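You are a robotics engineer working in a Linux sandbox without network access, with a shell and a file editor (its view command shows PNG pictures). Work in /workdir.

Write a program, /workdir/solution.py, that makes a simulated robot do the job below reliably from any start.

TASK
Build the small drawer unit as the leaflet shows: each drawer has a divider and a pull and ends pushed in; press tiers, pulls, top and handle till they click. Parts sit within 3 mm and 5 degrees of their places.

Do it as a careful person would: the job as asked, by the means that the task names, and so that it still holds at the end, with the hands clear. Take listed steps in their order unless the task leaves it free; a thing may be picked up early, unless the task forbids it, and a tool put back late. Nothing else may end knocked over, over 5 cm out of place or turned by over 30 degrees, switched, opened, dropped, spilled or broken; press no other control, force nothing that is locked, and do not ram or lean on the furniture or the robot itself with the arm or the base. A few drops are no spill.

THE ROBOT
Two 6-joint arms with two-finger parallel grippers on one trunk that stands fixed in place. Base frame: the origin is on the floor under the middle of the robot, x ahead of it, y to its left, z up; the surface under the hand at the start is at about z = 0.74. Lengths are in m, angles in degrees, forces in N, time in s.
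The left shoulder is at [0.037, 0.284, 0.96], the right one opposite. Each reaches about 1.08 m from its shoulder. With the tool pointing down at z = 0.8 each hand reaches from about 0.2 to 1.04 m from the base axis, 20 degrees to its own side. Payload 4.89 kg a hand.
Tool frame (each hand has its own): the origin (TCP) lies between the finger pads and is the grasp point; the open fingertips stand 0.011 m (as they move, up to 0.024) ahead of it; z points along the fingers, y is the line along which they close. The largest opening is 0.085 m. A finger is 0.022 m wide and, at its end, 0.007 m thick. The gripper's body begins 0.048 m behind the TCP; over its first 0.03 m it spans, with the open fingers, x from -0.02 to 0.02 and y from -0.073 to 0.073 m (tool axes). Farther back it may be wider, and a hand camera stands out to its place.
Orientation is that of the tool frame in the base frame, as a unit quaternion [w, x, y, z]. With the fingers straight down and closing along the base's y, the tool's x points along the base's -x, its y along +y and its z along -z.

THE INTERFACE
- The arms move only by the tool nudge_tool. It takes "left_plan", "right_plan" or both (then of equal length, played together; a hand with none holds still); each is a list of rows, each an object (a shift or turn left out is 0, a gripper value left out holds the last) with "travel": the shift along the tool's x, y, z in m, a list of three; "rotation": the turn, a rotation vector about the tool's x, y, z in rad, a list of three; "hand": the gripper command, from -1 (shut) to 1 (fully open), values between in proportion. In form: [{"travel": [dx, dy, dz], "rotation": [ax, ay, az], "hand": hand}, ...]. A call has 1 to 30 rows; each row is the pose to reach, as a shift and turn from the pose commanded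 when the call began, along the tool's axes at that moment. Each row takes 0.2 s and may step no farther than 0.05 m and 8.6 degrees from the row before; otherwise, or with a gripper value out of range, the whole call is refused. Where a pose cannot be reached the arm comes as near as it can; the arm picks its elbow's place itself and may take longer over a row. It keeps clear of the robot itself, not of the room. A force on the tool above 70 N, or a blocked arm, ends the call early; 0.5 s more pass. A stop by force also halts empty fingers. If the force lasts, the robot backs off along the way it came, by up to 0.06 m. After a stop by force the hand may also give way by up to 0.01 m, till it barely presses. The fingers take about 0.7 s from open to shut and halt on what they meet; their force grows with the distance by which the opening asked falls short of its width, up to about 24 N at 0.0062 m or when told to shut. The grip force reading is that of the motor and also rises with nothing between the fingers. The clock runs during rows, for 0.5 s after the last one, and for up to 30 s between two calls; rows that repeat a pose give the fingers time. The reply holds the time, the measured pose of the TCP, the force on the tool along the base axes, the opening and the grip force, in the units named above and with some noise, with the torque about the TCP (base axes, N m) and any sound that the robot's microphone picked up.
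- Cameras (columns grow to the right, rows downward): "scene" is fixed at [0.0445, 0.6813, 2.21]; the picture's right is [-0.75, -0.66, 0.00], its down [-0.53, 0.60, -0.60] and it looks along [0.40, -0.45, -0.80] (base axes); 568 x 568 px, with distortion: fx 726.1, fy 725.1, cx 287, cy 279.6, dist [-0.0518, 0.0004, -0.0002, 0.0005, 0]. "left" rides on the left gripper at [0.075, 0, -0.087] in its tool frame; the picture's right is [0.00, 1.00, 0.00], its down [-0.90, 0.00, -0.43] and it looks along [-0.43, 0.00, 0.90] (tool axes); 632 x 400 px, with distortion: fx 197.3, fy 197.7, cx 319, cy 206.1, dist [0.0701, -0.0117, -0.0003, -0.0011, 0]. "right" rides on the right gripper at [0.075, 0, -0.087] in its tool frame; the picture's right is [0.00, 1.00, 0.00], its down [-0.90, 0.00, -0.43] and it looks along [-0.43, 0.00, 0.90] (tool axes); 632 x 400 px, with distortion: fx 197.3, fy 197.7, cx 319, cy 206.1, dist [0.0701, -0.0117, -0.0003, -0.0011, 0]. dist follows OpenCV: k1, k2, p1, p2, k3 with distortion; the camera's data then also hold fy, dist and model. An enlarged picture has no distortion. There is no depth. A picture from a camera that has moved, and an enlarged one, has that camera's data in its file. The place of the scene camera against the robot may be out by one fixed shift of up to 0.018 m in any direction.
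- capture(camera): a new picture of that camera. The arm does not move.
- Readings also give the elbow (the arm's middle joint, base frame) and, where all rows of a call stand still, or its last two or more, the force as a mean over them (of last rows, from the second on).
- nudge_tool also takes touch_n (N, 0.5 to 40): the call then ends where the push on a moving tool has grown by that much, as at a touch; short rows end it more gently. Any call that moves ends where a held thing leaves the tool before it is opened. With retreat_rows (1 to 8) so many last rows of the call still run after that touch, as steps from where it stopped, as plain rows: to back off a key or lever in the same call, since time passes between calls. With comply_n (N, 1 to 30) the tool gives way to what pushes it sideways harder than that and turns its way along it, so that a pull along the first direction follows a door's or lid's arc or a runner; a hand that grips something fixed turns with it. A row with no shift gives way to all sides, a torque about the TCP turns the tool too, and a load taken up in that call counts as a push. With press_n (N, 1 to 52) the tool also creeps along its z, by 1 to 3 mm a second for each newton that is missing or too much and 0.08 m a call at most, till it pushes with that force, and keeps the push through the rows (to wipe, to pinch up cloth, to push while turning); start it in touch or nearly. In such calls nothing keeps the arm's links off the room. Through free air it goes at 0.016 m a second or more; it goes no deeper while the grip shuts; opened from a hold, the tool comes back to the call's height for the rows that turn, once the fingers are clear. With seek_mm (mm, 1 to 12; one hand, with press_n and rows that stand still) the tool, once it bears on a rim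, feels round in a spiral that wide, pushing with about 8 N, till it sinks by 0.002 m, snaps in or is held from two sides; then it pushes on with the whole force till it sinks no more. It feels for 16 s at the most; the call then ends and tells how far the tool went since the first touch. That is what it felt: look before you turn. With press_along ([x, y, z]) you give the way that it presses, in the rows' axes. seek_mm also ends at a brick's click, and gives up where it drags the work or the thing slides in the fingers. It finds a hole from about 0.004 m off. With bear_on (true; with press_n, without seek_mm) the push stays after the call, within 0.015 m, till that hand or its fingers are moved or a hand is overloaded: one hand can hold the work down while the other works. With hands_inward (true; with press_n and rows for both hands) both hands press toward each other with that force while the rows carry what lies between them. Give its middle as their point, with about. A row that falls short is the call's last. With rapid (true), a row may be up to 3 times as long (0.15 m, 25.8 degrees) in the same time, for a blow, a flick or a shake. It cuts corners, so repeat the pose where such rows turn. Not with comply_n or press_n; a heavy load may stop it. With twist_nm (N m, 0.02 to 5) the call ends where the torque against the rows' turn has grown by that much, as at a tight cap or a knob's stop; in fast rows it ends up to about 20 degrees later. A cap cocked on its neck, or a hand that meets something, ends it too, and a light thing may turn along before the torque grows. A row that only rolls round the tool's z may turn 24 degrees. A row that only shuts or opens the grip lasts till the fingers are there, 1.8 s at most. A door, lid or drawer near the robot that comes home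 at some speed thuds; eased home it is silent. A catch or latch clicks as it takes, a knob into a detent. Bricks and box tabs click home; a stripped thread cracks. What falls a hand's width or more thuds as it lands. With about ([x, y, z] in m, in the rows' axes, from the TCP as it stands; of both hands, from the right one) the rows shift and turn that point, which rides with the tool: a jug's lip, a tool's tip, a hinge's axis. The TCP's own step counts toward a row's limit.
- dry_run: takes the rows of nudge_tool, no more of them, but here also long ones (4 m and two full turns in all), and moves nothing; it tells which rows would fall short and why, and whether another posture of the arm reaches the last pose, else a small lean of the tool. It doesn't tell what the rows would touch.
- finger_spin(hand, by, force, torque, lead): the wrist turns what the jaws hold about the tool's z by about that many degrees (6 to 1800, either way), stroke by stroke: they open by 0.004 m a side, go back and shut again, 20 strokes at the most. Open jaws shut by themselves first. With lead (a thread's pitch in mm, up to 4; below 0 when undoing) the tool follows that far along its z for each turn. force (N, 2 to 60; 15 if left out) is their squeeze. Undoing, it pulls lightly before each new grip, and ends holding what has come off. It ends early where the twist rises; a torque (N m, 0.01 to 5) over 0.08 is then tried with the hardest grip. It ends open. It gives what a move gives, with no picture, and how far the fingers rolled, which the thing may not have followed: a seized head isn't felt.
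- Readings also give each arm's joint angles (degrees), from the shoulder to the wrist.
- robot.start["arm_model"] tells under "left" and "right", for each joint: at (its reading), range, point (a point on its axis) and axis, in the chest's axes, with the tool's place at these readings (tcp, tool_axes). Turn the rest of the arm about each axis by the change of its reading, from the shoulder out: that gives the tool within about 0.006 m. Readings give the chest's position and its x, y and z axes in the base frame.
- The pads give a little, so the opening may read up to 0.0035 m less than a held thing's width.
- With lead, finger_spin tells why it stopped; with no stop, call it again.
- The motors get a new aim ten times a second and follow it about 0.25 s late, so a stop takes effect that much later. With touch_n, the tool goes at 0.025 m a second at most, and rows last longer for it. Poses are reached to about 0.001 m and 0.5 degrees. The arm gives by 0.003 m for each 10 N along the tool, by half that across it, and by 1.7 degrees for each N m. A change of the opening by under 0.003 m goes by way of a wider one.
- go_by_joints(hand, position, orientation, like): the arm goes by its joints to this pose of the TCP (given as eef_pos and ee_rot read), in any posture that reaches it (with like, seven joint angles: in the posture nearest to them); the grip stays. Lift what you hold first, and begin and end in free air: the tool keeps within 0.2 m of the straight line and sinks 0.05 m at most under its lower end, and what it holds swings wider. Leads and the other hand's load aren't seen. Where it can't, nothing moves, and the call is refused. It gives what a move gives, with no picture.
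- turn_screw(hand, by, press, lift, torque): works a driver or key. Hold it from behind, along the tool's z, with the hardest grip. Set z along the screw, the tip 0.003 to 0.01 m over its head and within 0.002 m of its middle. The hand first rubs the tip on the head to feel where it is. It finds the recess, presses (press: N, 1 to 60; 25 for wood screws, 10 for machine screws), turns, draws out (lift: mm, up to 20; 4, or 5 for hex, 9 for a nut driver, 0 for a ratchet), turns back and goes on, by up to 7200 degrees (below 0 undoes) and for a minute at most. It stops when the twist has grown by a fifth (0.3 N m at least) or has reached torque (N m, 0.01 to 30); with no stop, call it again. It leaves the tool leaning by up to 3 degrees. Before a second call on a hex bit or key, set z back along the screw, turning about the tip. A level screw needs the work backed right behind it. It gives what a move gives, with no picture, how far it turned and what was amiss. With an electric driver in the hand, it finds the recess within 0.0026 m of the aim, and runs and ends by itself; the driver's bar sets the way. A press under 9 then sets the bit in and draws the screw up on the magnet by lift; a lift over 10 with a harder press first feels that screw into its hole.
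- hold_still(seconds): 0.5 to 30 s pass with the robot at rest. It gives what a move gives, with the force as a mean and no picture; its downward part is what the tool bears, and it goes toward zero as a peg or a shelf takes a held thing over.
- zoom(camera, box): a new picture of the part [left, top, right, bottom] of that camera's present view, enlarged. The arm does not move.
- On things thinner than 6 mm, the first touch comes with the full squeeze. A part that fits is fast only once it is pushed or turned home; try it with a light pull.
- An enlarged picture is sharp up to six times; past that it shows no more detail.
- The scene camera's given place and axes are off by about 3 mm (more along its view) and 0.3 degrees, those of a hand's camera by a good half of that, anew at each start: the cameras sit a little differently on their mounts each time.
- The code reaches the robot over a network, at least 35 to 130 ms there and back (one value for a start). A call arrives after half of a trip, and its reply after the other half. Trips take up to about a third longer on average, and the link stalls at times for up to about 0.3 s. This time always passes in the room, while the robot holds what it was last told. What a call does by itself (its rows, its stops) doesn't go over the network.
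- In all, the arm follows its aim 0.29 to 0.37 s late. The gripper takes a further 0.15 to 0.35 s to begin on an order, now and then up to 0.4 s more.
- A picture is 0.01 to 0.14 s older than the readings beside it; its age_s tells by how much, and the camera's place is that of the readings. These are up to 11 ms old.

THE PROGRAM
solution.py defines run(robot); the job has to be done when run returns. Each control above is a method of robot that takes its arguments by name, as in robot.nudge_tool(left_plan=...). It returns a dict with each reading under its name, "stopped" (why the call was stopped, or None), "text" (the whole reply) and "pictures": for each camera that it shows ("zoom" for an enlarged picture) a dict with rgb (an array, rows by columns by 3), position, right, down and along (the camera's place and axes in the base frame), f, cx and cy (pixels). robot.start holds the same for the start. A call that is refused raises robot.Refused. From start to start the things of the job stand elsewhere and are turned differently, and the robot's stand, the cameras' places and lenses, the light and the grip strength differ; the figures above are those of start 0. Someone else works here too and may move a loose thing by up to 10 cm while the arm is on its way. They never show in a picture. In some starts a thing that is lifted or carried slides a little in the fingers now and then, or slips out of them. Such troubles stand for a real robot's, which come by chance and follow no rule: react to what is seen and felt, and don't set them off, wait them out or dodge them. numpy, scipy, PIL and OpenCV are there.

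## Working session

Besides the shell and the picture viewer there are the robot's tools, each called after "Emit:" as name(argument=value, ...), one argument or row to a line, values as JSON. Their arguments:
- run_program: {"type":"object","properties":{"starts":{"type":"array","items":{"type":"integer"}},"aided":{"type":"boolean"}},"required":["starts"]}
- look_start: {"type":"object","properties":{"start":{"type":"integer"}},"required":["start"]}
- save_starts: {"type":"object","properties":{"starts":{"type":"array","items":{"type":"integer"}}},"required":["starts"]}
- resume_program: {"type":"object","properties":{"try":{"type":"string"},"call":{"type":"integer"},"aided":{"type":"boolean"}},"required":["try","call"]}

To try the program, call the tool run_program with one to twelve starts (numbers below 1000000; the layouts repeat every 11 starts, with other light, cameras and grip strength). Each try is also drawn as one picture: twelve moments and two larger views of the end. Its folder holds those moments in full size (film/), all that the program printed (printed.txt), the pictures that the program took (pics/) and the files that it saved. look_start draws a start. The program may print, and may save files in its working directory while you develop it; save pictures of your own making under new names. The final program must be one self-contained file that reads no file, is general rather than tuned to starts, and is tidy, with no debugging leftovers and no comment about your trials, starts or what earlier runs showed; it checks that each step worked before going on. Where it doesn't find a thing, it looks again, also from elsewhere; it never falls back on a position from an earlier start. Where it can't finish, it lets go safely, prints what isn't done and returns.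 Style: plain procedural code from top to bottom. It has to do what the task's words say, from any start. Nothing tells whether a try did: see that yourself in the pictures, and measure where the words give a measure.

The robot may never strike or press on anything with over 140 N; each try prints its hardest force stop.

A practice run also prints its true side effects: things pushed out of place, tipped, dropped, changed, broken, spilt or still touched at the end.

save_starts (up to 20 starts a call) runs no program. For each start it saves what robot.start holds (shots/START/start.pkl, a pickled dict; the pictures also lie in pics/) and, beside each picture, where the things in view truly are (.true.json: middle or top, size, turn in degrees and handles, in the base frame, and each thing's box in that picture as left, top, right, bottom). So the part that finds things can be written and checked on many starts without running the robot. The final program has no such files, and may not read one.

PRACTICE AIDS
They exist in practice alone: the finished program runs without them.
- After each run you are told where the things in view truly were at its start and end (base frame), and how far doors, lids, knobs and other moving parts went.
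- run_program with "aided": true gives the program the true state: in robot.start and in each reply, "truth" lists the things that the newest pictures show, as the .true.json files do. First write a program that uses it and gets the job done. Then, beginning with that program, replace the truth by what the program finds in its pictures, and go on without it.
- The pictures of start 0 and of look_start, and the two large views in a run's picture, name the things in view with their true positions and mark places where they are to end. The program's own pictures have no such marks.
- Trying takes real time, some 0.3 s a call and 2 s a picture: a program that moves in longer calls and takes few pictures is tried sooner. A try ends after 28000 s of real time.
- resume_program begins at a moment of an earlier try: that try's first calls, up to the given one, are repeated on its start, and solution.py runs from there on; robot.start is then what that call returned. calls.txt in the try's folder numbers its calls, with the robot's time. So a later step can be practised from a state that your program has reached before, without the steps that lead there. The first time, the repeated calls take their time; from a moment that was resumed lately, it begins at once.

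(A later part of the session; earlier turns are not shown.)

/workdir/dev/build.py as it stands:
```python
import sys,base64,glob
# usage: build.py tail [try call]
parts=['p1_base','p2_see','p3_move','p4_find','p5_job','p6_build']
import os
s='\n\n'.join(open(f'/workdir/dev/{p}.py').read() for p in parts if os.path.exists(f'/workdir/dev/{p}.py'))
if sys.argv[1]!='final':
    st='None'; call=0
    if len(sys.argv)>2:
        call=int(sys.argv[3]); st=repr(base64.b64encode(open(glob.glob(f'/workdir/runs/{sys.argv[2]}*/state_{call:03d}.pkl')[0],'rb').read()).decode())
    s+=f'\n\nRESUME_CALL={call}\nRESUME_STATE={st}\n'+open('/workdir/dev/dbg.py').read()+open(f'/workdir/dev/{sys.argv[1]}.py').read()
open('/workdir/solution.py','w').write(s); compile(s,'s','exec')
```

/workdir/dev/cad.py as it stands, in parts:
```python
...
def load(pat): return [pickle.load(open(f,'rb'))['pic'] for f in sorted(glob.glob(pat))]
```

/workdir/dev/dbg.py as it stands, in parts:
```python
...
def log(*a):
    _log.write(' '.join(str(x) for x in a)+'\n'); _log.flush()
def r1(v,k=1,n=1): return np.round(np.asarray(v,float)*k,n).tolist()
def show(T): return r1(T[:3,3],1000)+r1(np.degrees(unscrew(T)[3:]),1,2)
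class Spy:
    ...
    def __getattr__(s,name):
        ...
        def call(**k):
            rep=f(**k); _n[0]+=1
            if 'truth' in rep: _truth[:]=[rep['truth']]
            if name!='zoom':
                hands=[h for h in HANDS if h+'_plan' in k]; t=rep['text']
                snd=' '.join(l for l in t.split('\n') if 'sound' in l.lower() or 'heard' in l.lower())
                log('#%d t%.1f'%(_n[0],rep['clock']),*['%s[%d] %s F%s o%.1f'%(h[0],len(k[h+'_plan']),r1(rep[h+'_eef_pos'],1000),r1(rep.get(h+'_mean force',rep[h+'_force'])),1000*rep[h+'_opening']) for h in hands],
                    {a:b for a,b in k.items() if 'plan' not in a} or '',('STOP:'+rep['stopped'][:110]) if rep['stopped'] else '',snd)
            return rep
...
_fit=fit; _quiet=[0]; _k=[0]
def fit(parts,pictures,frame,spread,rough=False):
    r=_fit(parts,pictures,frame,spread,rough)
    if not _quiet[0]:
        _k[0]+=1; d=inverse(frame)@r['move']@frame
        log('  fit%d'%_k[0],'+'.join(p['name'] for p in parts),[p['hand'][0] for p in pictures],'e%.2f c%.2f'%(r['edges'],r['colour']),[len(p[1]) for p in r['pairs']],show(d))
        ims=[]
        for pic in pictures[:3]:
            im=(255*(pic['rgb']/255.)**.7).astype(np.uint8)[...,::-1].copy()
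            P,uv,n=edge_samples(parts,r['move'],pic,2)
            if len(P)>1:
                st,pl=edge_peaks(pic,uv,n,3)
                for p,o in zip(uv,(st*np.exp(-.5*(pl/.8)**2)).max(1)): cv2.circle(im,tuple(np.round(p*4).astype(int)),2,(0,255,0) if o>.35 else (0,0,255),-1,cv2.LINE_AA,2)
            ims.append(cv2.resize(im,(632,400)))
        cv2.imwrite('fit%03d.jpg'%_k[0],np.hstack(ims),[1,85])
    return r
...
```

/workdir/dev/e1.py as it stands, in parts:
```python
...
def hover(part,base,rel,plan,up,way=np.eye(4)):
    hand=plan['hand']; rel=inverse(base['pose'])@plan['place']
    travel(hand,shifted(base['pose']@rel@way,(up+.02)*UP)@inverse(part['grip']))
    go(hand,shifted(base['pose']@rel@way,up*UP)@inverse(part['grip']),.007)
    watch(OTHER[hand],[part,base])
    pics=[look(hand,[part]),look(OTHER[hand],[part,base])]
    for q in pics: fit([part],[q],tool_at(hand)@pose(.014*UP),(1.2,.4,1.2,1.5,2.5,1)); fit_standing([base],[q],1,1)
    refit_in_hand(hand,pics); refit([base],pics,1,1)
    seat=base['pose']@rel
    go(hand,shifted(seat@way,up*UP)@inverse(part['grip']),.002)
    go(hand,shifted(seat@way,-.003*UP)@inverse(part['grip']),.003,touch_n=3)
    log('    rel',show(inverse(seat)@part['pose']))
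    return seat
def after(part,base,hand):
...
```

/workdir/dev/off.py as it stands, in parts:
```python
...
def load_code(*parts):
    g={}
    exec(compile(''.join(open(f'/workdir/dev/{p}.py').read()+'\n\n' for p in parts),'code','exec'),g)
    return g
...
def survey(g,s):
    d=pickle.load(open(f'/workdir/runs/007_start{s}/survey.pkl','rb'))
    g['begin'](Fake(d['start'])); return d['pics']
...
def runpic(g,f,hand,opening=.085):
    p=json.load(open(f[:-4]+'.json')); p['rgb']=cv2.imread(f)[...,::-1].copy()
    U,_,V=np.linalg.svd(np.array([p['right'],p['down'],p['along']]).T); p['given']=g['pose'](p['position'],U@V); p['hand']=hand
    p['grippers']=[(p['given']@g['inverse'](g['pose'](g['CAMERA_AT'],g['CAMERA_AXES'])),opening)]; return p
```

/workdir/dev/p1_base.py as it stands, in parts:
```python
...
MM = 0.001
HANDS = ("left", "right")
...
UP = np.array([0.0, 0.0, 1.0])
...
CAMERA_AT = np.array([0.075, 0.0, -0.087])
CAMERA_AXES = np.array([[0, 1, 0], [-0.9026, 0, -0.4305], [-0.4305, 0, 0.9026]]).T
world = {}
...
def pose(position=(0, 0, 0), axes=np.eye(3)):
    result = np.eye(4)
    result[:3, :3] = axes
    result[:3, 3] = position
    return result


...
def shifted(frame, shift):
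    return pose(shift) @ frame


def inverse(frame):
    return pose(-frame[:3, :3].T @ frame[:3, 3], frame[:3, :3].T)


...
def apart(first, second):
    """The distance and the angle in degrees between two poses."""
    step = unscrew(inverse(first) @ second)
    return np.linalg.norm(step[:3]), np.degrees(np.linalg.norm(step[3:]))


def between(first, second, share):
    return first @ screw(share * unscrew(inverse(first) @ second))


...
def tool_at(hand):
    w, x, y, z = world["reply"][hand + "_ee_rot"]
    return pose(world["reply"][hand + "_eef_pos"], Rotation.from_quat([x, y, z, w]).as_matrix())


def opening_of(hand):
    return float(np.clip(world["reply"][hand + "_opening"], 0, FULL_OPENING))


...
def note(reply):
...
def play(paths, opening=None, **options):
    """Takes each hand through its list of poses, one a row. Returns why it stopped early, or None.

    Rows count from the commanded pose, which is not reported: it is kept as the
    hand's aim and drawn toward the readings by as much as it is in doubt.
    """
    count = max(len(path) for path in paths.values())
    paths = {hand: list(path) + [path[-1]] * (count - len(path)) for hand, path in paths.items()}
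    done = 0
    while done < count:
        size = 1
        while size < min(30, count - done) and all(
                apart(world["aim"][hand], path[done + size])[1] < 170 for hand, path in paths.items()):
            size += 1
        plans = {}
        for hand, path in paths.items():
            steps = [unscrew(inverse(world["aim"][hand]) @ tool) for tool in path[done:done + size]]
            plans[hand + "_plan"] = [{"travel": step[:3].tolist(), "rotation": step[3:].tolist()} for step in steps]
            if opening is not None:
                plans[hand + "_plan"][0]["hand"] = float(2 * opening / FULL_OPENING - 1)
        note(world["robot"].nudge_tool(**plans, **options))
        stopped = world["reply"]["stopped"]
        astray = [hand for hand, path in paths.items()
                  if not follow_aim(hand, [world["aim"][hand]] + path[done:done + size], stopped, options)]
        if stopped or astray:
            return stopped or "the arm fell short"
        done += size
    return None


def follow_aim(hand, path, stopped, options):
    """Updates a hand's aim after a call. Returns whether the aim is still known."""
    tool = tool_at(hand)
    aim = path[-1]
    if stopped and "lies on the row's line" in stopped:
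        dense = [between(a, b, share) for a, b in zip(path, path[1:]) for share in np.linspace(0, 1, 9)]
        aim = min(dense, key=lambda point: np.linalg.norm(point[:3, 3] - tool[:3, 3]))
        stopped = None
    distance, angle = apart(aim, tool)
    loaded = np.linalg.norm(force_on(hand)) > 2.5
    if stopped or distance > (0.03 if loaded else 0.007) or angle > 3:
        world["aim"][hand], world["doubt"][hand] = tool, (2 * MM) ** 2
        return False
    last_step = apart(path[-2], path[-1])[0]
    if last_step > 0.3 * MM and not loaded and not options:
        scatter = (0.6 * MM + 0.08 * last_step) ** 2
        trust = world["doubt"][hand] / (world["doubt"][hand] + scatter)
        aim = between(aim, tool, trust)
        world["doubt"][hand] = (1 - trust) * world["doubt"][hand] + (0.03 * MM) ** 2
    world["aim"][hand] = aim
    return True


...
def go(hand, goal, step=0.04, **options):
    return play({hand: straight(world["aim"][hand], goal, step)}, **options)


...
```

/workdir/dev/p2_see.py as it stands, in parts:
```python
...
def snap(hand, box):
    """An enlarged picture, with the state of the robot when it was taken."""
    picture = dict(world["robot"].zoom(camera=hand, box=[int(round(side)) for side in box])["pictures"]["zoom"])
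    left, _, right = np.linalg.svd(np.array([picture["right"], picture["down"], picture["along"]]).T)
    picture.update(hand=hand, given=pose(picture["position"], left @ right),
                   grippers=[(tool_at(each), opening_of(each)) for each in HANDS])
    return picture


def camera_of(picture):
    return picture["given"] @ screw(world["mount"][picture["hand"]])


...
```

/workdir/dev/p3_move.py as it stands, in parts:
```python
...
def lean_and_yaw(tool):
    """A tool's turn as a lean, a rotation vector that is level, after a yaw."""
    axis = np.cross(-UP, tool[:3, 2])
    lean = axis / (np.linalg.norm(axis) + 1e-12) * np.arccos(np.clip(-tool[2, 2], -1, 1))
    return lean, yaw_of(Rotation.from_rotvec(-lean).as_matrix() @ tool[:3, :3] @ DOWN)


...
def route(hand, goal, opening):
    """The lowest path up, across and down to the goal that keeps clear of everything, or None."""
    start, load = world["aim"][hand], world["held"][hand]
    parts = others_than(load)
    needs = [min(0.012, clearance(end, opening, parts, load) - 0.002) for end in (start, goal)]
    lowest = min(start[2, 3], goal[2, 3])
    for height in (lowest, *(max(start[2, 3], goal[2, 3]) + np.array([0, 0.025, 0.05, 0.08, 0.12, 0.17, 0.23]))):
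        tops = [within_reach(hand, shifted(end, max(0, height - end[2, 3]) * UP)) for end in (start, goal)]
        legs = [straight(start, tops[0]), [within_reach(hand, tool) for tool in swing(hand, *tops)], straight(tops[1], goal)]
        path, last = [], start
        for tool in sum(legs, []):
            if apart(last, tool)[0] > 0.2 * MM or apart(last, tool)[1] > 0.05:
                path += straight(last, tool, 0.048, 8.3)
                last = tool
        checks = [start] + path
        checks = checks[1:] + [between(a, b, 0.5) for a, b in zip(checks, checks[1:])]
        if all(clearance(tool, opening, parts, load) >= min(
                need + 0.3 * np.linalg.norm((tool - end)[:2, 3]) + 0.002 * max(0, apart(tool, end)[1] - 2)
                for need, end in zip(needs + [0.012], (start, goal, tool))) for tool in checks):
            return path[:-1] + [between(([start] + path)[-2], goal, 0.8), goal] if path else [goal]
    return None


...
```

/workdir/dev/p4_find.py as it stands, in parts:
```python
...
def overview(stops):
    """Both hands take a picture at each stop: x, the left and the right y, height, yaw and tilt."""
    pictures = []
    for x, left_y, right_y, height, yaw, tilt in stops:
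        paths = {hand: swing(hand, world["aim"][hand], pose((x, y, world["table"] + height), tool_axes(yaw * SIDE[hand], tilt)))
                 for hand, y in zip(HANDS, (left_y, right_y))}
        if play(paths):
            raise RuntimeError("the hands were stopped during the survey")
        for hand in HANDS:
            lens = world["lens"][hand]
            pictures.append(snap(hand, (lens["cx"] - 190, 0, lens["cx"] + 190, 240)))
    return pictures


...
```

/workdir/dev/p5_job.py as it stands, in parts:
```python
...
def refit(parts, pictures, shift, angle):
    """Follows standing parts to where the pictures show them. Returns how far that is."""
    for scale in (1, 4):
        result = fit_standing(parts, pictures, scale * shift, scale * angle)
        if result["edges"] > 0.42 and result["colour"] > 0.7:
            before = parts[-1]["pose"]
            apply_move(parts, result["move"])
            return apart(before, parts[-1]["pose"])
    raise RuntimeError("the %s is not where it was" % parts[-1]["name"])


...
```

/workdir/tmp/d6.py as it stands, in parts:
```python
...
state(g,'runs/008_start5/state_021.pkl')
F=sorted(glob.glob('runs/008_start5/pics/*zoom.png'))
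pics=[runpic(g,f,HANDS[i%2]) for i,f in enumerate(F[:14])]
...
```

```bash
cd /workdir; cat > tmp/d8.py <<'E'
import sys,time,re; sys.path.insert(0,'dev')
from off import *
g=load_code('p1_base','p2_see','p3_move','p4_find','p5_job'); globals().update(g)
N=pose(CAMERA_AT,CAMERA_AXES)
for s in (4,5,6):
    pics=survey(g,s); st=world['reply']
    for h in HANDS:
        p=st['pictures'][h]; R=np.array([p['right'],p['down'],p['along']]).T@CAMERA_AXES.T
        print(s,h,'start',st[h+'_eef_pos'],np.round(1000*(np.array(p['position'])-R@CAMERA_AT-st[h+'_eef_pos']),1))
    if s!=5:
      for p in pics:
        T=p['grippers'][HANDS.index(p['hand'])][0]; C=p['given']@inverse(N); print('  ',p['hand'][0],np.round(T[:3,3],3),np.round(1000*(C-T)[:3,3],1))
F=sorted(glob.glob('runs/008_start5/pics/*zoom.png')); i=0; last={}
R=[]
for l in open('runs/008_start5/log.txt'):
    if l[0]=='#':
        for m in re.finditer(r'([lr])\[\d+\] (\[[^\]]*\])',l): R.append((int(l[1:].split()[0]),m[1],np.array(eval(m[2]))))
Z=[int(l.split()[0]) for l in open('runs/008_start5/calls.txt') if 'zoom' in l]
for f,n in zip(F,Z):
    p=runpic(g,f,'left'); C=p['given']@inverse(N); last={h:v for k,h,v in R if k<n}
    h=min(last,key=lambda h:np.linalg.norm(last[h]-1000*C[:3,3])); print(n,h,last[h],'yaw',round(lean_and_yaw(C)[1]),np.round(1000*C[:3,3]-last[h],1))
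E
python tmp/d8.py
```

```text
4 left start [0.5357, 0.1649, 1.0449] [-0.5  2.   0.2]
4 right start [0.5691, -0.3356, 1.0298] [-0.7  1.  -0.1]
   l [0.772 0.361 1.021] [-0.6  2.8 -0.2]
   r [ 0.774 -0.161  1.019] [-0.7  0.9 -0.2]
   l [0.894 0.361 1.02 ] [-0.4  2.2  0. ]
   r [ 0.894 -0.159  1.021] [-0.9  0.6 -0.5]
   l [0.896 0.098 1.022] [-0.9  3.  -0.4]
   r [ 0.896 -0.42   1.024] [-0.9  1.1 -0. ]
   l [0.774 0.101 1.021] [-0.4  1.7 -0.3]
   r [ 0.777 -0.42   1.018] [-1.   1.   0.2]
5 left start [0.5311, 0.1793, 1.0765] [ 0.1 -2.3 -0.1]
5 right start [0.6562, -0.3455, 1.0883] [-0.1 -1.1 -0.1]
6 left start [0.6027, 0.1915, 1.0041] [-1.9  0.2 -0.4]
6 right start [0.6168, -0.4606, 0.9894] [-1.1 -0.2  0.1]
   l [0.776 0.358 1.02 ] [-1.9  0.3 -0.3]
   r [ 0.774 -0.162  1.02 ] [-1.2 -0.2  0.2]
   l [0.896 0.359 1.02 ] [-1.9  0.  -0.3]
   r [ 0.896 -0.16   1.021] [-1.3 -0.2 -0. ]
   l [0.897 0.101 1.017] [-2.  -0.1 -0.4]
   r [ 0.895 -0.42   1.019] [-1.3 -0.2  0. ]
   l [0.774 0.1   1.018] [-2.2  0.1  0.7]
   r [ 0.775 -0.42   1.021] [-1.3 -0.3  0.7]
2 l [ 774.5  360.8 1021.2] yaw 0 [ 0.2 -1.9 -0.6]
3 r [ 773.7 -159.5 1019.4] yaw 0 [ 0.6 -1.3 -0.5]
5 l [ 895.   359.4 1019.9] yaw 0 [ 0.1 -2.2 -0.2]
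6 r [ 895.1 -158.9 1021.6] yaw 0 [ 0.5 -1.  -0.4]
8 l [ 894.6   97.7 1020.9] yaw 0 [-0.1 -1.6 -0.2]
9 r [ 893.9 -421.1 1018.4] yaw 0 [ 0.3 -0.5  1.1]
11 l [ 775.8  102.  1019.8] yaw 0 [ 0.1 -2.3 -0. ]
12 r [ 774.1 -419.1 1018.7] yaw 0 [ 0.2 -1.4 -0.1]
14 l [760.5 201.5 900.8] yaw -115 [ 0.3 -2.2 -0.2]
15 r [ 759.4 -260.4  900. ] yaw 115 [ 0.2 -1.2 -0.2]
17 l [780.  199.6 910.2] yaw 0 [ 0.2 -2.2 -0.5]
18 r [ 779.6 -259.3  909.2] yaw 0 [ 0.2 -0.7 -0.1]
20 l [760.1 219.6 899.5] yaw 115 [ 0.2 -2.3  0.6]
21 r [ 760.7 -280.3  900.5] yaw -115 [ 0.1 -1.4 -0.1]
23 r [691.4 -53.8 831.5] yaw 15 [ 0.3 -1.2 -0.3]
28 r [743.2 -13.8 849. ] yaw 0 [ 0.  -1.  -0.1]
33 r [743.3 -11.1 832.9] yaw 0 [ 0.1 -1.   0.1]
35 r [ 627.6 -265.3  832.5] yaw 89 [ 0.3 -1.4 -0.3]
43 r [641.5 -59.9 829.4] yaw 90 [ 0.3 -1.5 -0.4]
44 l [792.1  62.5 947.2] yaw -120 [ 0.5 -1.9  0.2]
51 r [675.5 -60.  860.3] yaw 90 [ 0.3 -0.9 -0.2]
52 l [792.1  62.5 947.2] yaw -120 [ 0.4 -1.8  0.2]
54 r [ 856.2 -345.6  833.2] yaw 67 [ 0.4 -1.2 -0.2]
61 r [668.3 -61.3 856.1] yaw 90 [ 0.2 -1.3  0.3]
62 l [703.3  82.6 976.6] yaw -90 [ 0.4 -2.3 -0.3]
```

```bash
cd /workdir; cat > tmp/d9.py <<'E'
import sys,time,re; sys.path.insert(0,'dev')
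from off import *
g=load_code('p1_base','p2_see','p3_move','p4_find','p5_job'); globals().update(g)
N=pose(CAMERA_AT,CAMERA_AXES)
for s in range(11):
    pics=survey(g,s); st=world['reply']; out=[]
    for h in HANDS:
        p=st['pictures'][h]; R=np.array([p['right'],p['down'],p['along']]).T@CAMERA_AXES.T
        out.append(str(np.round(np.degrees(Rotation.from_matrix(R@tool_at(h)[:3,:3].T).as_rotvec()),2))+str(st[h+'_ee_rot']))
    print(s,*out)
for f in sorted(glob.glob('runs/004_start1/*.pkl'))[::3]:
    d=pickle.load(open(f,'rb')); p=d['pic']; T=np.array(d['T']); R=np.array([p['right'],p['down'],p['along']]).T@CAMERA_AXES.T
    print(f[16:],round(lean_and_yaw(T)[1]),np.round(np.degrees(Rotation.from_matrix(R@T[:3,:3].T).as_rotvec()),2),np.round(1000*(np.array(p['position'])-R@CAMERA_AT-T[:3,3]),1))
E
python tmp/d9.py
```

```text
0 [-0.12  0.    0.02][0.0, 0.0, 1.0, 0.0] [-0.14 -0.01  0.  ][0.0, 0.0, 1.0, 0.0]
1 [ 0.01 -0.01  0.07][0.0, 0.0, 1.0, 0.0] [ 0.03 -0.02  0.06][0.0, 0.0, 1.0, 0.0]
2 [-0.02  0.04  0.03][0.0, 0.001, 1.0, 0.0] [-0.    0.06 -0.05][0.0, 0.0, 1.0, 0.0]
3 [ 0.15 -0.03 -0.12][0.0, 0.0, 1.0, 0.0] [ 0.12 -0.02 -0.14][0.0, 0.0, 1.0, 0.0]
4 [-0.09 -0.    0.03][0.0, 0.0, 1.0, 0.0] [-0.06  0.03  0.02][0.0, 0.0, 1.0, 0.0]
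5 [-0.03  0.08 -0.01][0.0, 0.0, 1.0, 0.0] [-0.03  0.06  0.01][0.0, 0.0, 1.0, 0.0]
6 [-0.05  0.07 -0.02][0.0, 0.0, 1.0, 0.0] [-0.04  0.03  0.02][0.0, 0.001, 1.0, 0.0]
7 [-0.02 -0.03  0.04][0.0, 0.0, 1.0, 0.0] [-0.   -0.03  0.05][0.0, 0.0, 1.0, 0.0]
8 [-0.    0.11  0.05][0.0, 0.0, 1.0, 0.0] [-0.    0.09  0.03][0.0, 0.0, 1.0, 0.0]
9 [-0.   -0.01 -0.03][0.0, 0.0, 1.0, 0.0] [0.07 0.   0.03][0.001, 0.0, 1.0, -0.002]
10 [ 0.08 -0.01 -0.07][0.0, 0.0, 1.0, 0.0] [ 0.05 -0.   -0.08][0.0, 0.0, 1.0, 0.0]
drawer-150_0.pkl -140 [-0.04  0.03  0.08] [ 1.  -0.9  0.3]
drawer0_25.pkl 10 [0.03 0.06 0.12] [ 0.6 -0.7 -0.1]
handle-60_15.pkl -60 [0.01 0.05 0.15] [ 1.2 -1.5 -0. ]
pull-90_0.pkl -80 [-0.01 -0.06 -0.03] [ 0.5 -0.6 -0.1]
pull90_0.pkl 100 [0.02 0.04 0.04] [ 0.5 -0.9 -0.1]
rack0_30.pkl 0 [0.07 0.02 0.13] [ 0.9 -1.5 -0.2]
tier-90_0.pkl -90 [ 0.02 -0.05  0.1 ] [ 0.8 -0.8  0.5]
tier20_-25.pkl 31 [0.01 0.09 0.14] [-0.1 -0.7  0.7]
tray-50_15.pkl -50 [0.07 0.05 0.09] [ 1.1 -1.8 -0.1]
```

```bash
cd /workdir; python - <<'E'
s=open('dev/p2_see.py').read()
a=s.index('    picture = dict(world["robot"].zoom('); b=s.index('def camera_of')
s=s[:a]+'''    note(world["robot"].zoom(camera=hand, box=[int(round(side)) for side in box]))
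    return dict(world["reply"]["pictures"]["zoom"], hand=hand, given=tool_at(hand) @ pose(CAMERA_AT, CAMERA_AXES),
                grippers=[(tool_at(each), opening_of(each)) for each in HANDS])


'''+s[b:]
open('dev/p2_see.py','w').write(s)
s=open('dev/p1_base.py').read()
s=s.replace('''    last_step = apart(path[-2], path[-1])[0]
    if last_step > 0.3 * MM and not loaded and not options:
        scatter = (0.6 * MM + 0.08 * last_step) ** 2''','''    last_step = max(apart(a, b)[0] for a, b in zip(path[-3:], path[-3:][1:]))
    if apart(path[0], path[-1])[0] > MM and not loaded and not options:
        scatter = (0.6 * MM + 0.05 * last_step) ** 2''')
open('dev/p1_base.py','w').write(s)
s=open('dev/p3_move.py').read()
s=s.replace("return path[:-1] + [between(([start] + path)[-2], goal, 0.8), goal] if path else [goal]","return path[:-1] + [between(([start] + path)[-2], goal, 0.8), goal, goal] if path else [goal]")
open('dev/p3_move.py','w').write(s)
s=open('dev/p4_find.py').read()
s=s.replace("        if play(paths):","        if play({hand: path + path[-1:] * 2 for hand, path in paths.items()}):")
open('dev/p4_find.py','w').write(s)
s=open('dev/p5_job.py').read()
s=s.replace('result["colour"] > 0.7','result["colour"] > 0.5')
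open('dev/p5_job.py','w').write(s)
s=open('dev/dbg.py').read()
s=s.replace("""*['%s[%d] %s F%s o%.1f'%(h[0],len(k[h+'_plan']),r1(rep[h+'_eef_pos'],1000),""","""*['%s[%d] %s F%s o%.1f'%(h[0],len(k[h+'_plan']),r1(rep[h+'_eef_pos'],1000),""")
s+='''
_snap=snap; _meta=[]
def snap(hand,box):
    p=_snap(hand,box); _meta.append(dict({k:v for k,v in p.items() if k!='rgb'},call=_n[0],parts=[(q['name'],q['pose']) for q in world['parts']])); pickle.dump(_meta,open('meta.pkl','wb')); return p
_follow=follow_aim
def follow_aim(hand,path,stopped,options):
    r=_follow(hand,path,stopped,options)
    if len(world['parts']) and np.linalg.norm(tool_at(hand)[:2,3]-(.74,0))<.2: log('      err',r1(tool_at(hand)[:3,3]-world['aim'][hand][:3,3],1000),'' if r else 'LOST')
    return r
'''
open('dev/dbg.py','w').write(s)
s=open('dev/e1.py').read()
s=s.replace('''    go(hand,shifted(base['pose']@rel@way,up*UP)@inverse(part['grip']),.007)
''','')
s=s.replace("(up+.02)*UP","up*UP")
s=s.replace('''    go(hand,shifted(seat@way,-.003*UP)@inverse(part['grip']),.003,touch_n=3)
    log('    rel',show(inverse(seat)@part['pose']))
''','''    for i in range(4):
        go(hand,shifted(seat@way,-.003*UP)@inverse(part['grip']),.003,touch_n=3)
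        log('    rel',show(inverse(seat)@part['pose']),world['reply'][hand+'_ft_torque'])
        if part['pose'][2,3]-seat[2,3]<max(.004,up*.25): break
        go(hand,shifted(seat@way,part['pose'][2,3]*UP-seat[2,3]*UP+.004*UP)@inverse(part['grip']),.002)
''')
open('dev/e1.py','w').write(s)
E
python dev/build.py e1
```

```text
(no output)
```

Emit:
run_program(
  starts=[5],
)

```text
start 5: the program ran to its end; ended at 3 s after 2 calls; force stops 0; side effects: none; picture: runs/010_start5/film.png
truly, at the start (base frame, m): grey tier middle [0.701, -0.099, 0.765], turned -75.0 degrees; frosted drawer middle [0.689, -0.264, 0.758], turned -91.0 degrees; drawer divider middle [0.84, 0.255, 0.761], turned -109.0 degrees; frosted drawer middle [0.73, -0.409, 0.758], turned -93.0 degrees; drawer divider middle [0.874, 0.244, 0.761], turned -109.0 degrees; frosted drawer middle [0.922, -0.136, 0.758], turned -104.0 degrees; drawer divider middle [0.907, 0.232, 0.761], turned -109.0 degrees; purple tier middle [0.702, 0.262, 0.765], turned 124.0 degrees; yellow tier middle [0.711, 0.077, 0.765], turned -88.0 degrees; top tray middle [0.917, 0.053, 0.748], turned 27.0 degrees; carry handle middle [0.942, 0.22, 0.767], turned -109.0 degrees; drawer pull middle [0.857, -0.347, 0.749], turned -113.0 degrees; drawer pull middle [0.986, -0.263, 0.749], turned 68.0 degrees; drawer pull middle [0.897, -0.282, 0.749], turned -148.0 degrees; boxwood sprig middle [0.667, 0.387, 0.771], turned -90.0 degrees; boxwood sprig middle [0.721, 0.387, 0.771], turned -90.0 degrees
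truly, at the end (base frame, m): grey tier middle [0.701, -0.099, 0.765], turned -75.0 degrees; frosted drawer middle [0.689, -0.264, 0.758], turned -91.0 degrees; drawer divider middle [0.84, 0.255, 0.761], turned -109.0 degrees; frosted drawer middle [0.73, -0.409, 0.758], turned -93.0 degrees; drawer divider middle [0.874, 0.244, 0.761], turned -109.0 degrees; frosted drawer middle [0.922, -0.136, 0.758], turned -104.0 degrees; drawer divider middle [0.907, 0.232, 0.761], turned -109.0 degrees; purple tier middle [0.702, 0.262, 0.765], turned 124.0 degrees; yellow tier middle [0.711, 0.077, 0.765], turned -88.0 degrees; top tray middle [0.917, 0.053, 0.748], turned 27.0 degrees; carry handle middle [0.942, 0.22, 0.767], turned -109.0 degrees; drawer pull middle [0.857, -0.347, 0.749], turned -113.0 degrees; drawer pull middle [0.986, -0.263, 0.749], turned 68.0 degrees; drawer pull middle [0.897, -0.282, 0.749], turned -148.0 degrees; yellow grass sprig middle [0.775, 0.387, 0.771], turned -90.0 degrees; boxwood sprig middle [0.721, 0.387, 0.771], turned -90.0 degrees
failed
```

```bash
cd /workdir; d=$(ls -d runs/* | tail -1); sed -n '/^0\.7/,$p' $d/log.txt | cut -c1-150 | sed 's/STOP:stopped in/STOP/'
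```

```text
(no output)
```

```bash
cd /workdir; tail -8 runs/010_start5/log.txt | cut -c1-200
```

```text
  File "solution.py", line 380, in snap
    return dict(world["reply"]["pictures"]["zoom"], hand=hand, given=tool_at(hand) @ pose(CAMERA_AT, CAMERA_AXES),
                                                                     ~~~~~~~^^^^^^
  File "solution.py", line 259, in tool_at
    w, x, y, z = world["reply"][hand + "_ee_rot"]
                 ~~~~~~~~~~~~~~^^^^^^^^^^^^^^^^^^
KeyError: 'left_ee_rot'
```

```bash
cd /workdir; python - <<'E'
s=open('dev/p2_see.py').read()
s=s.replace('''    note(world["robot"].zoom(camera=hand, box=[int(round(side)) for side in box]))
    return dict(world["reply"]["pictures"]["zoom"], hand''','''    reply = world["robot"].zoom(camera=hand, box=[int(round(side)) for side in box])
    return dict(reply["pictures"]["zoom"], hand''')
open('dev/p2_see.py','w').write(s)
s=open('dev/p1_base.py').read()
s=s.replace('''    count = max(len(path) for path in paths.values())
''','''    count = max(len(path) for path in paths.values())
    count += count > 1 and not options
''')
open('dev/p1_base.py','w').write(s)
s=open('dev/p3_move.py').read()
s=s.replace("0.8), goal, goal] if","0.8), goal] if")
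open('dev/p3_move.py','w').write(s)
s=open('dev/p4_find.py').read()
s=s.replace("path + path[-1:] * 2","path + path[-1:]")
open('dev/p4_find.py','w').write(s)
E
python dev/build.py e1
```

```text
(no output)
```

Emit:
run_program(
  starts=[5],
)

```text
start 5: the program ran to its end; ended at 156 s after 79 calls; force stops 0; side effects: none; picture: runs/011_start5/film.png
truly, at the start (base frame, m): grey tier middle [0.701, -0.099, 0.765], turned -75.0 degrees; frosted drawer middle [0.689, -0.264, 0.758], turned -91.0 degrees; drawer divider middle [0.84, 0.255, 0.761], turned -109.0 degrees; frosted drawer middle [0.73, -0.409, 0.758], turned -93.0 degrees; drawer divider middle [0.874, 0.244, 0.761], turned -109.0 degrees; frosted drawer middle [0.922, -0.136, 0.758], turned -104.0 degrees; drawer divider middle [0.907, 0.232, 0.761], turned -109.0 degrees; purple tier middle [0.702, 0.262, 0.765], turned 124.0 degrees; yellow tier middle [0.711, 0.077, 0.765], turned -88.0 degrees; top tray middle [0.917, 0.053, 0.748], turned 27.0 degrees; carry handle middle [0.942, 0.22, 0.767], turned -109.0 degrees; drawer pull middle [0.857, -0.347, 0.749], turned -113.0 degrees; drawer pull middle [0.986, -0.263, 0.749], turned 68.0 degrees; drawer pull middle [0.897, -0.282, 0.749], turned -148.0 degrees; boxwood sprig middle [0.667, 0.387, 0.771], turned -90.0 degrees; boxwood sprig middle [0.721, 0.387, 0.771], turned -90.0 degrees
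truly, at the end (base frame, m): grey tier middle [0.742, -0.06, 0.765], turned -90.0 degrees; frosted drawer middle [0.741, -0.06, 0.761], turned -90.0 degrees; drawer divider middle [0.84, 0.255, 0.761], turned -109.0 degrees; frosted drawer middle [0.73, -0.409, 0.758], turned -93.0 degrees; drawer divider middle [0.874, 0.244, 0.761], turned -109.0 degrees; frosted drawer middle [0.922, -0.136, 0.758], turned -104.0 degrees; drawer divider middle [0.907, 0.232, 0.761], turned -109.0 degrees; purple tier middle [0.702, 0.262, 0.765], turned 124.0 degrees; yellow tier middle [0.711, 0.077, 0.765], turned -88.0 degrees; top tray middle [0.917, 0.053, 0.748], turned 27.0 degrees; carry handle middle [0.942, 0.22, 0.767], turned -109.0 degrees; drawer pull middle [0.671, -0.06, 0.77], turned -90.0 degrees; drawer pull middle [0.897, -0.282, 0.749], turned -148.0 degrees; beech parts holder middle [0.892, 0.237, 0.748], turned -109.0 degrees; yellow grass sprig middle [0.775, 0.387, 0.771], turned -90.0 degrees; yellow grass sprig middle [0.829, 0.387, 0.771], turned -90.0 degrees
failed
```

```bash
cd /workdir; d=$(ls -d runs/* | tail -1); sed -n '/^0\.7/,$p' $d/log.txt | cut -c1-150 | sed 's/STOP:stopped in/STOP/'
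```

```text
0.7405945921071747 [[1.68, 0.4, -0.13, 0.03, -0.03, 0.0], [-1.62, -0.23, -1.64, 0.08, -0.02, -0.12]]
== state 21 surveyed real 84
#22 t62.7 r[20] [692.6, -51.7, 831.9] F[0.2, -1.1, 0.0] o14.2   
      err [0.5, 0.1, -0.8] 
  fit1 grey tier ['r'] e0.73 c0.86 [593] [0.5, 0.1, 0.0, 0.0, 0.0, 0.05]
#24 t65.9 r[11] [693.0, -52.4, 784.0] F[0.0, -0.5, -0.1] o14.2 {'touch_n': 5}  
      err [0.5, -0.7, 1.2] 
#25 t67.2 r[1] [693.0, -52.5, 784.1] F[-0.0, -0.2, 0.3] o3.0   
      err [0.5, -0.8, 1.3] 
#26 t69.7 r[9] [691.9, -52.8, 848.4] F[0.0, 0.0, -1.9] o3.0   
      err [-0.6, -1.1, -0.3] 
#27 t71.5 r[5] [744.5, -13.9, 850.1] F[0.4, -0.2, -1.1] o3.0   
      err [0.3, -0.5, 0.0] 
  fit2 grey tier ['r'] e0.89 c0.92 [397] [0.2, -0.7, 0.5, -0.19, 0.05, -0.08]
#29 t72.8 r[1] [744.3, -12.6, 846.2] F[0.4, 1.0, -0.9] o3.0   
      err [-0.1, 0.1, -0.4] 
#30 t76.5 r[14] [744.0, -12.9, 784.1] F[-0.1, -0.2, 0.5] o3.0 {'touch_n': 3} STOP row 14 (right hand): the force on the tool changed by as 
      err [-0.4, -0.2, -0.1] 
#31 t78.0 r[1] [744.0, -12.9, 784.1] F[0.0, 0.2, 0.1] o14.1   
      err [-0.4, -0.2, -0.1] 
#32 t79.8 r[5] [744.3, -11.5, 832.9] F[0.8, 0.3, -0.7] o14.1   
      err [-0.1, 1.1, 0.2] 
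  fit3 grey tier ['r'] e0.75 c0.81 [539] [-0.7, 0.0, 0.0, 0.0, 0.0, -0.3]
== state 33 sited real 125
#34 t85.0 r[14] [627.4, -263.3, 832.2] F[-0.2, -0.5, 0.1] o14.1   
  fit4 drawer 1 ['r'] e0.80 c0.98 [580] [-0.1, 0.2, 0.0, 0.0, 0.0, 0.05]
#36 t88.8 r[14] [627.6, -262.7, 771.4] F[0.3, 0.5, -1.0] o14.1 {'touch_n': 5}  
#37 t90.1 r[1] [627.7, -262.7, 771.2] F[-0.1, 0.1, -0.1] o1.9   
#38 t92.6 r[9] [628.4, -262.5, 838.1] F[-0.3, 0.4, -0.9] o1.9   
#39 t95.2 r[9] [641.7, -59.2, 828.6] F[-0.3, 0.6, -1.0] o1.9   
      err [-0.2, 0.3, -0.6] 
#40 t100.9 l[23] [783.5, 107.0, 934.3] F[0.8, -0.2, -0.5] o85.3   
      err [0.3, -0.3, 0.4] 
#41 t103.8 l[11] [791.9, 62.4, 946.8] F[-0.3, -0.1, -0.4] o85.3   
      err [-0.4, -0.7, -0.4] 
  fit5 drawer 1 ['r'] e0.76 c0.99 [348] [-0.2, -0.2, 0.6, 0.02, 0.05, 0.25]
  fit6 grey tier ['r'] e0.71 c0.82 [230] [-0.7, -0.1, 0.0, 0.0, 0.0, 0.13]
  fit7 drawer 1 ['l'] e0.68 c1.00 [501] [-0.7, -0.2, -0.7, -0.36, 0.32, 0.32]
  fit8 grey tier ['l'] e0.57 c0.67 [446] [-0.7, -0.4, 0.0, 0.0, 0.0, -0.32]
  fit9 drawer 1 ['r', 'l'] e0.68 c0.99 [335, 489] [-0.1, -0.0, -0.1, -0.24, 0.12, 0.22]
  fit10 grey tier ['r', 'l'] e0.58 c0.72 [210, 351] [-0.6, -0.1, 0.0, 0.0, 0.0, -0.05]
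#44 t105.7 r[1] [641.6, -59.1, 828.8] F[1.0, 0.0, -0.8] o1.9   
      err [0.3, 0.6, -0.3] 
#45 t110.5 r[20] [641.2, -59.2, 773.9] F[0.1, -0.1, -0.4] o1.9 {'touch_n': 3} STOP row 20 (right hand): the force on the tool changed by as
      err [-0.1, 0.5, -0.1] 
    rel [-0.5, -35.1, -0.2, 0.0, -0.04, 0.01] [-0.07, 0.01, -0.02]
#46 t111.4 r[1] [641.1, -59.6, 774.8] F[0.2, -0.2, -1.2] o1.9   
      err [-0.2, 0.1, -0.0] 
#47 t114.2 r[10] [677.6, -60.3, 774.3] F[-0.3, 0.7, -0.9] o1.9 {'touch_n': 3}  
      err [0.3, -0.4, -0.6] 
#48 t115.9 r[1] [677.6, -60.2, 774.8] F[-0.0, 0.0, -0.4] o12.8   
      err [0.3, -0.3, -0.1] 
#49 t117.6 r[5] [678.2, -59.2, 833.3] F[0.7, -0.5, -0.4] o12.8   
      err [0.9, 0.7, 0.5] 
  fit11 drawer 1 ['r', 'l'] e0.68 c0.87 [394, 239] [0.4, 0.0, -0.6, -0.01, 0.09, -0.01]
  fit12 grey tier ['r', 'l'] e0.64 c0.66 [411, 456] [2.4, 0.4, -0.7, 0.16, -0.09, 0.03]
RESULT drawer 1 [0.9, -1.6, 3.4, -0.1, -0.13, -0.03]
== state 51 drawer real 185
#52 t121.7 r[11] [859.9, -344.0, 833.3] F[0.1, -0.6, -0.1] o34.7   
  fit13 pull 1 ['r'] e0.74 c0.88 [385] [-1.5, -1.4, 0.0, 0.0, 0.0, 0.16]
#54 t125.6 r[15] [857.9, -345.9, 767.0] F[-0.5, -0.3, -0.3] o34.7 {'touch_n': 5}  
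#55 t126.9 r[1] [857.9, -345.9, 767.0] F[0.2, 0.1, 0.1] o23.9   
#56 t129.4 r[9] [856.9, -345.6, 833.2] F[-0.4, 0.4, -0.1] o23.9   
#57 t132.6 r[12] [670.9, -60.1, 815.0] F[-0.3, 0.3, -0.3] o23.9   
      err [0.3, -0.5, 0.7] 
#58 t134.0 l[3] [776.2, 61.4, 935.7] F[0.4, 0.8, -0.9] o85.3   
      err [-0.1, -1.1, 0.1] 
  fit14 pull 1 ['r'] e0.72 c0.70 [261] [0.1, -0.5, -0.3, 0.42, -0.39, -0.03]
  fit15 drawer 1 ['r'] e0.63 c0.84 [71] [-0.4, -1.1, 0.0, 0.0, 0.0, 0.78]
  fit16 pull 1 ['l'] e0.70 c0.75 [189] [1.2, 0.0, -0.4, 0.24, 1.44, 0.42]
  fit17 drawer 1 ['l'] e0.57 c0.96 [324] [0.1, -0.2, 0.0, 0.0, 0.0, -0.11]
  fit18 pull 1 ['r', 'l'] e0.67 c0.73 [288, 191] [0.5, -0.5, -0.8, 0.77, 0.18, 0.22]
  fit19 drawer 1 ['r', 'l'] e0.56 c0.93 [72, 338] [-0.0, -0.1, 0.0, 0.0, 0.0, 0.11]
#61 t135.6 r[1] [670.7, -60.1, 814.0] F[0.9, -0.2, -0.9] o23.9   
      err [0.4, -0.8, 0.5] 
#62 t138.4 r[10] [669.9, -59.2, 788.3] F[0.6, -0.4, 0.6] o23.9 {'touch_n': 3} STOP row 10 (right hand): the force on the tool changed by as
      err [-0.4, 0.1, -0.2] 
    rel [-0.0, -0.2, 0.8, 0.37, -0.12, -0.24] [0.04, -0.18, -0.02]
#63 t139.4 r[1] [670.2, -59.2, 788.3] F[-0.5, 0.2, 3.0] o23.9   
      err [-0.1, 0.1, 0.5] 
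    rel [-0.1, 0.1, 0.8, 0.29, -0.04, -0.24]
#64 t140.3 r[1] [670.2, -59.2, 788.3] F[-1.3, 0.1, 2.2] o23.9   
      err [-0.1, 0.1, 1.2] 
    rel [-0.1, 0.1, 0.8, 0.29, -0.04, -0.24]
#65 t141.2 r[1] [670.3, -59.1, 788.2] F[-0.7, -0.8, 5.1] o23.9   
      err [0.0, 0.2, 1.8] 
    rel [-0.2, 0.2, 0.7, 0.29, -0.04, -0.24]
#66 t142.1 r[1] [670.3, -59.1, 788.2] F[-1.3, 0.1, 5.5] o23.9   
      err [0.0, 0.2, 2.5] 
    rel [-0.2, 0.2, 0.7, 0.29, -0.04, -0.24]
#67 t143.0 r[1] [670.3, -59.1, 788.2] F[-1.5, -1.3, 7.0] o23.9   
      err [0.0, 0.2, 3.2] 
    rel [-0.2, 0.2, 0.7, 0.29, -0.04, -0.24]
#68 t143.9 r[1] [670.4, -59.0, 788.2] F[-2.4, -1.2, 8.5] o23.9   
      err [0.1, 0.3, 3.9] 
    rel [-0.3, 0.3, 0.7, 0.29, -0.04, -0.24]
#69 t144.9 r[1] [670.4, -59.1, 788.1] F[-3.9, -1.3, 11.1] o23.9   
      err [0.1, 0.2, 4.5] 
    rel [-0.2, 0.3, 0.6, 0.29, -0.04, -0.24]
#70 t145.8 r[1] [670.5, -59.1, 788.1] F[-2.7, -1.3, 11.6] o23.9   
      err [0.2, 0.2, 5.2] 
    rel [-0.2, 0.4, 0.6, 0.29, -0.04, -0.24]
#71 t146.7 r[1] [670.6, -59.2, 788.1] F[-1.1, 2.3, 12.8] o23.9   
      err [0.3, 0.1, 5.9] 
    rel [-0.1, 0.5, 0.6, 0.37, 0.04, -0.24]
#72 t147.7 r[1] [670.5, -59.2, 788.0] F[-1.3, -0.4, 15.2] o23.9   
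      err [0.2, 0.1, 6.5] 
    rel [-0.1, 0.4, 0.5, 0.37, 0.04, -0.24]
#73 t148.6 r[1] [670.8, -59.0, 788.0] F[-3.3, -2.0, 16.6] o23.9   
      err [0.5, 0.3, 7.2] 
    rel [-0.3, 0.7, 0.5, 0.29, -0.04, -0.4]
#74 t149.5 r[1] [671.3, -58.7, 788.1] F[-4.3, -1.7, 18.1] o23.9   
      err [1.0, 0.6, 8.0] 
    rel [-0.6, 1.2, 0.6, 0.29, -0.04, -0.4]
#75 t150.4 r[1] [671.3, -58.6, 788.0] F[-2.8, -1.6, 19.4] o23.9   
      err [1.0, 0.7, 8.6] 
    rel [-0.7, 1.2, 0.5, 0.37, 0.04, -0.24]
#76 t151.3 r[1] [671.3, -58.6, 788.0] F[-2.9, -1.3, 19.4] o23.9   
      err [1.0, 0.7, 9.3] 
    rel [-0.7, 1.2, 0.5, 0.37, 0.04, -0.24]
#77 t152.2 r[1] [671.3, -58.5, 788.0] F[-3.0, -1.6, 20.9] o23.9   
      err [1.0, 0.8, 10.0] 
    rel [-0.8, 1.2, 0.5, 0.37, 0.04, -0.24]
#78 t153.9 r[1] [671.6, -58.6, 787.0] F[0.0, -0.0, 1.0] o35.3   
      err [0.0, 0.0, 0.0] LOST
#79 t155.6 r[5] [670.3, -59.0, 823.9] F[0.6, 0.3, 0.1] o35.3   
      err [0.0, 0.0, 0.0] LOST
Traceback (most recent call last):
  File "solution.py", line 1298, in run
    seat=hover(u,d,None,p,.026); probe(h,u,seat); let_go(h,p['grasp']['opening']); after(u,d,h); save_state('pull')
                                                  ~~~~~~^^^^^^^^^^^^^^^^^^^^^^^^^
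  File "solution.py", line 1109, in let_go
    raise RuntimeError("the hand could not draw back from the %s" % part["name"])
RuntimeError: the hand could not draw back from the pull 1
```

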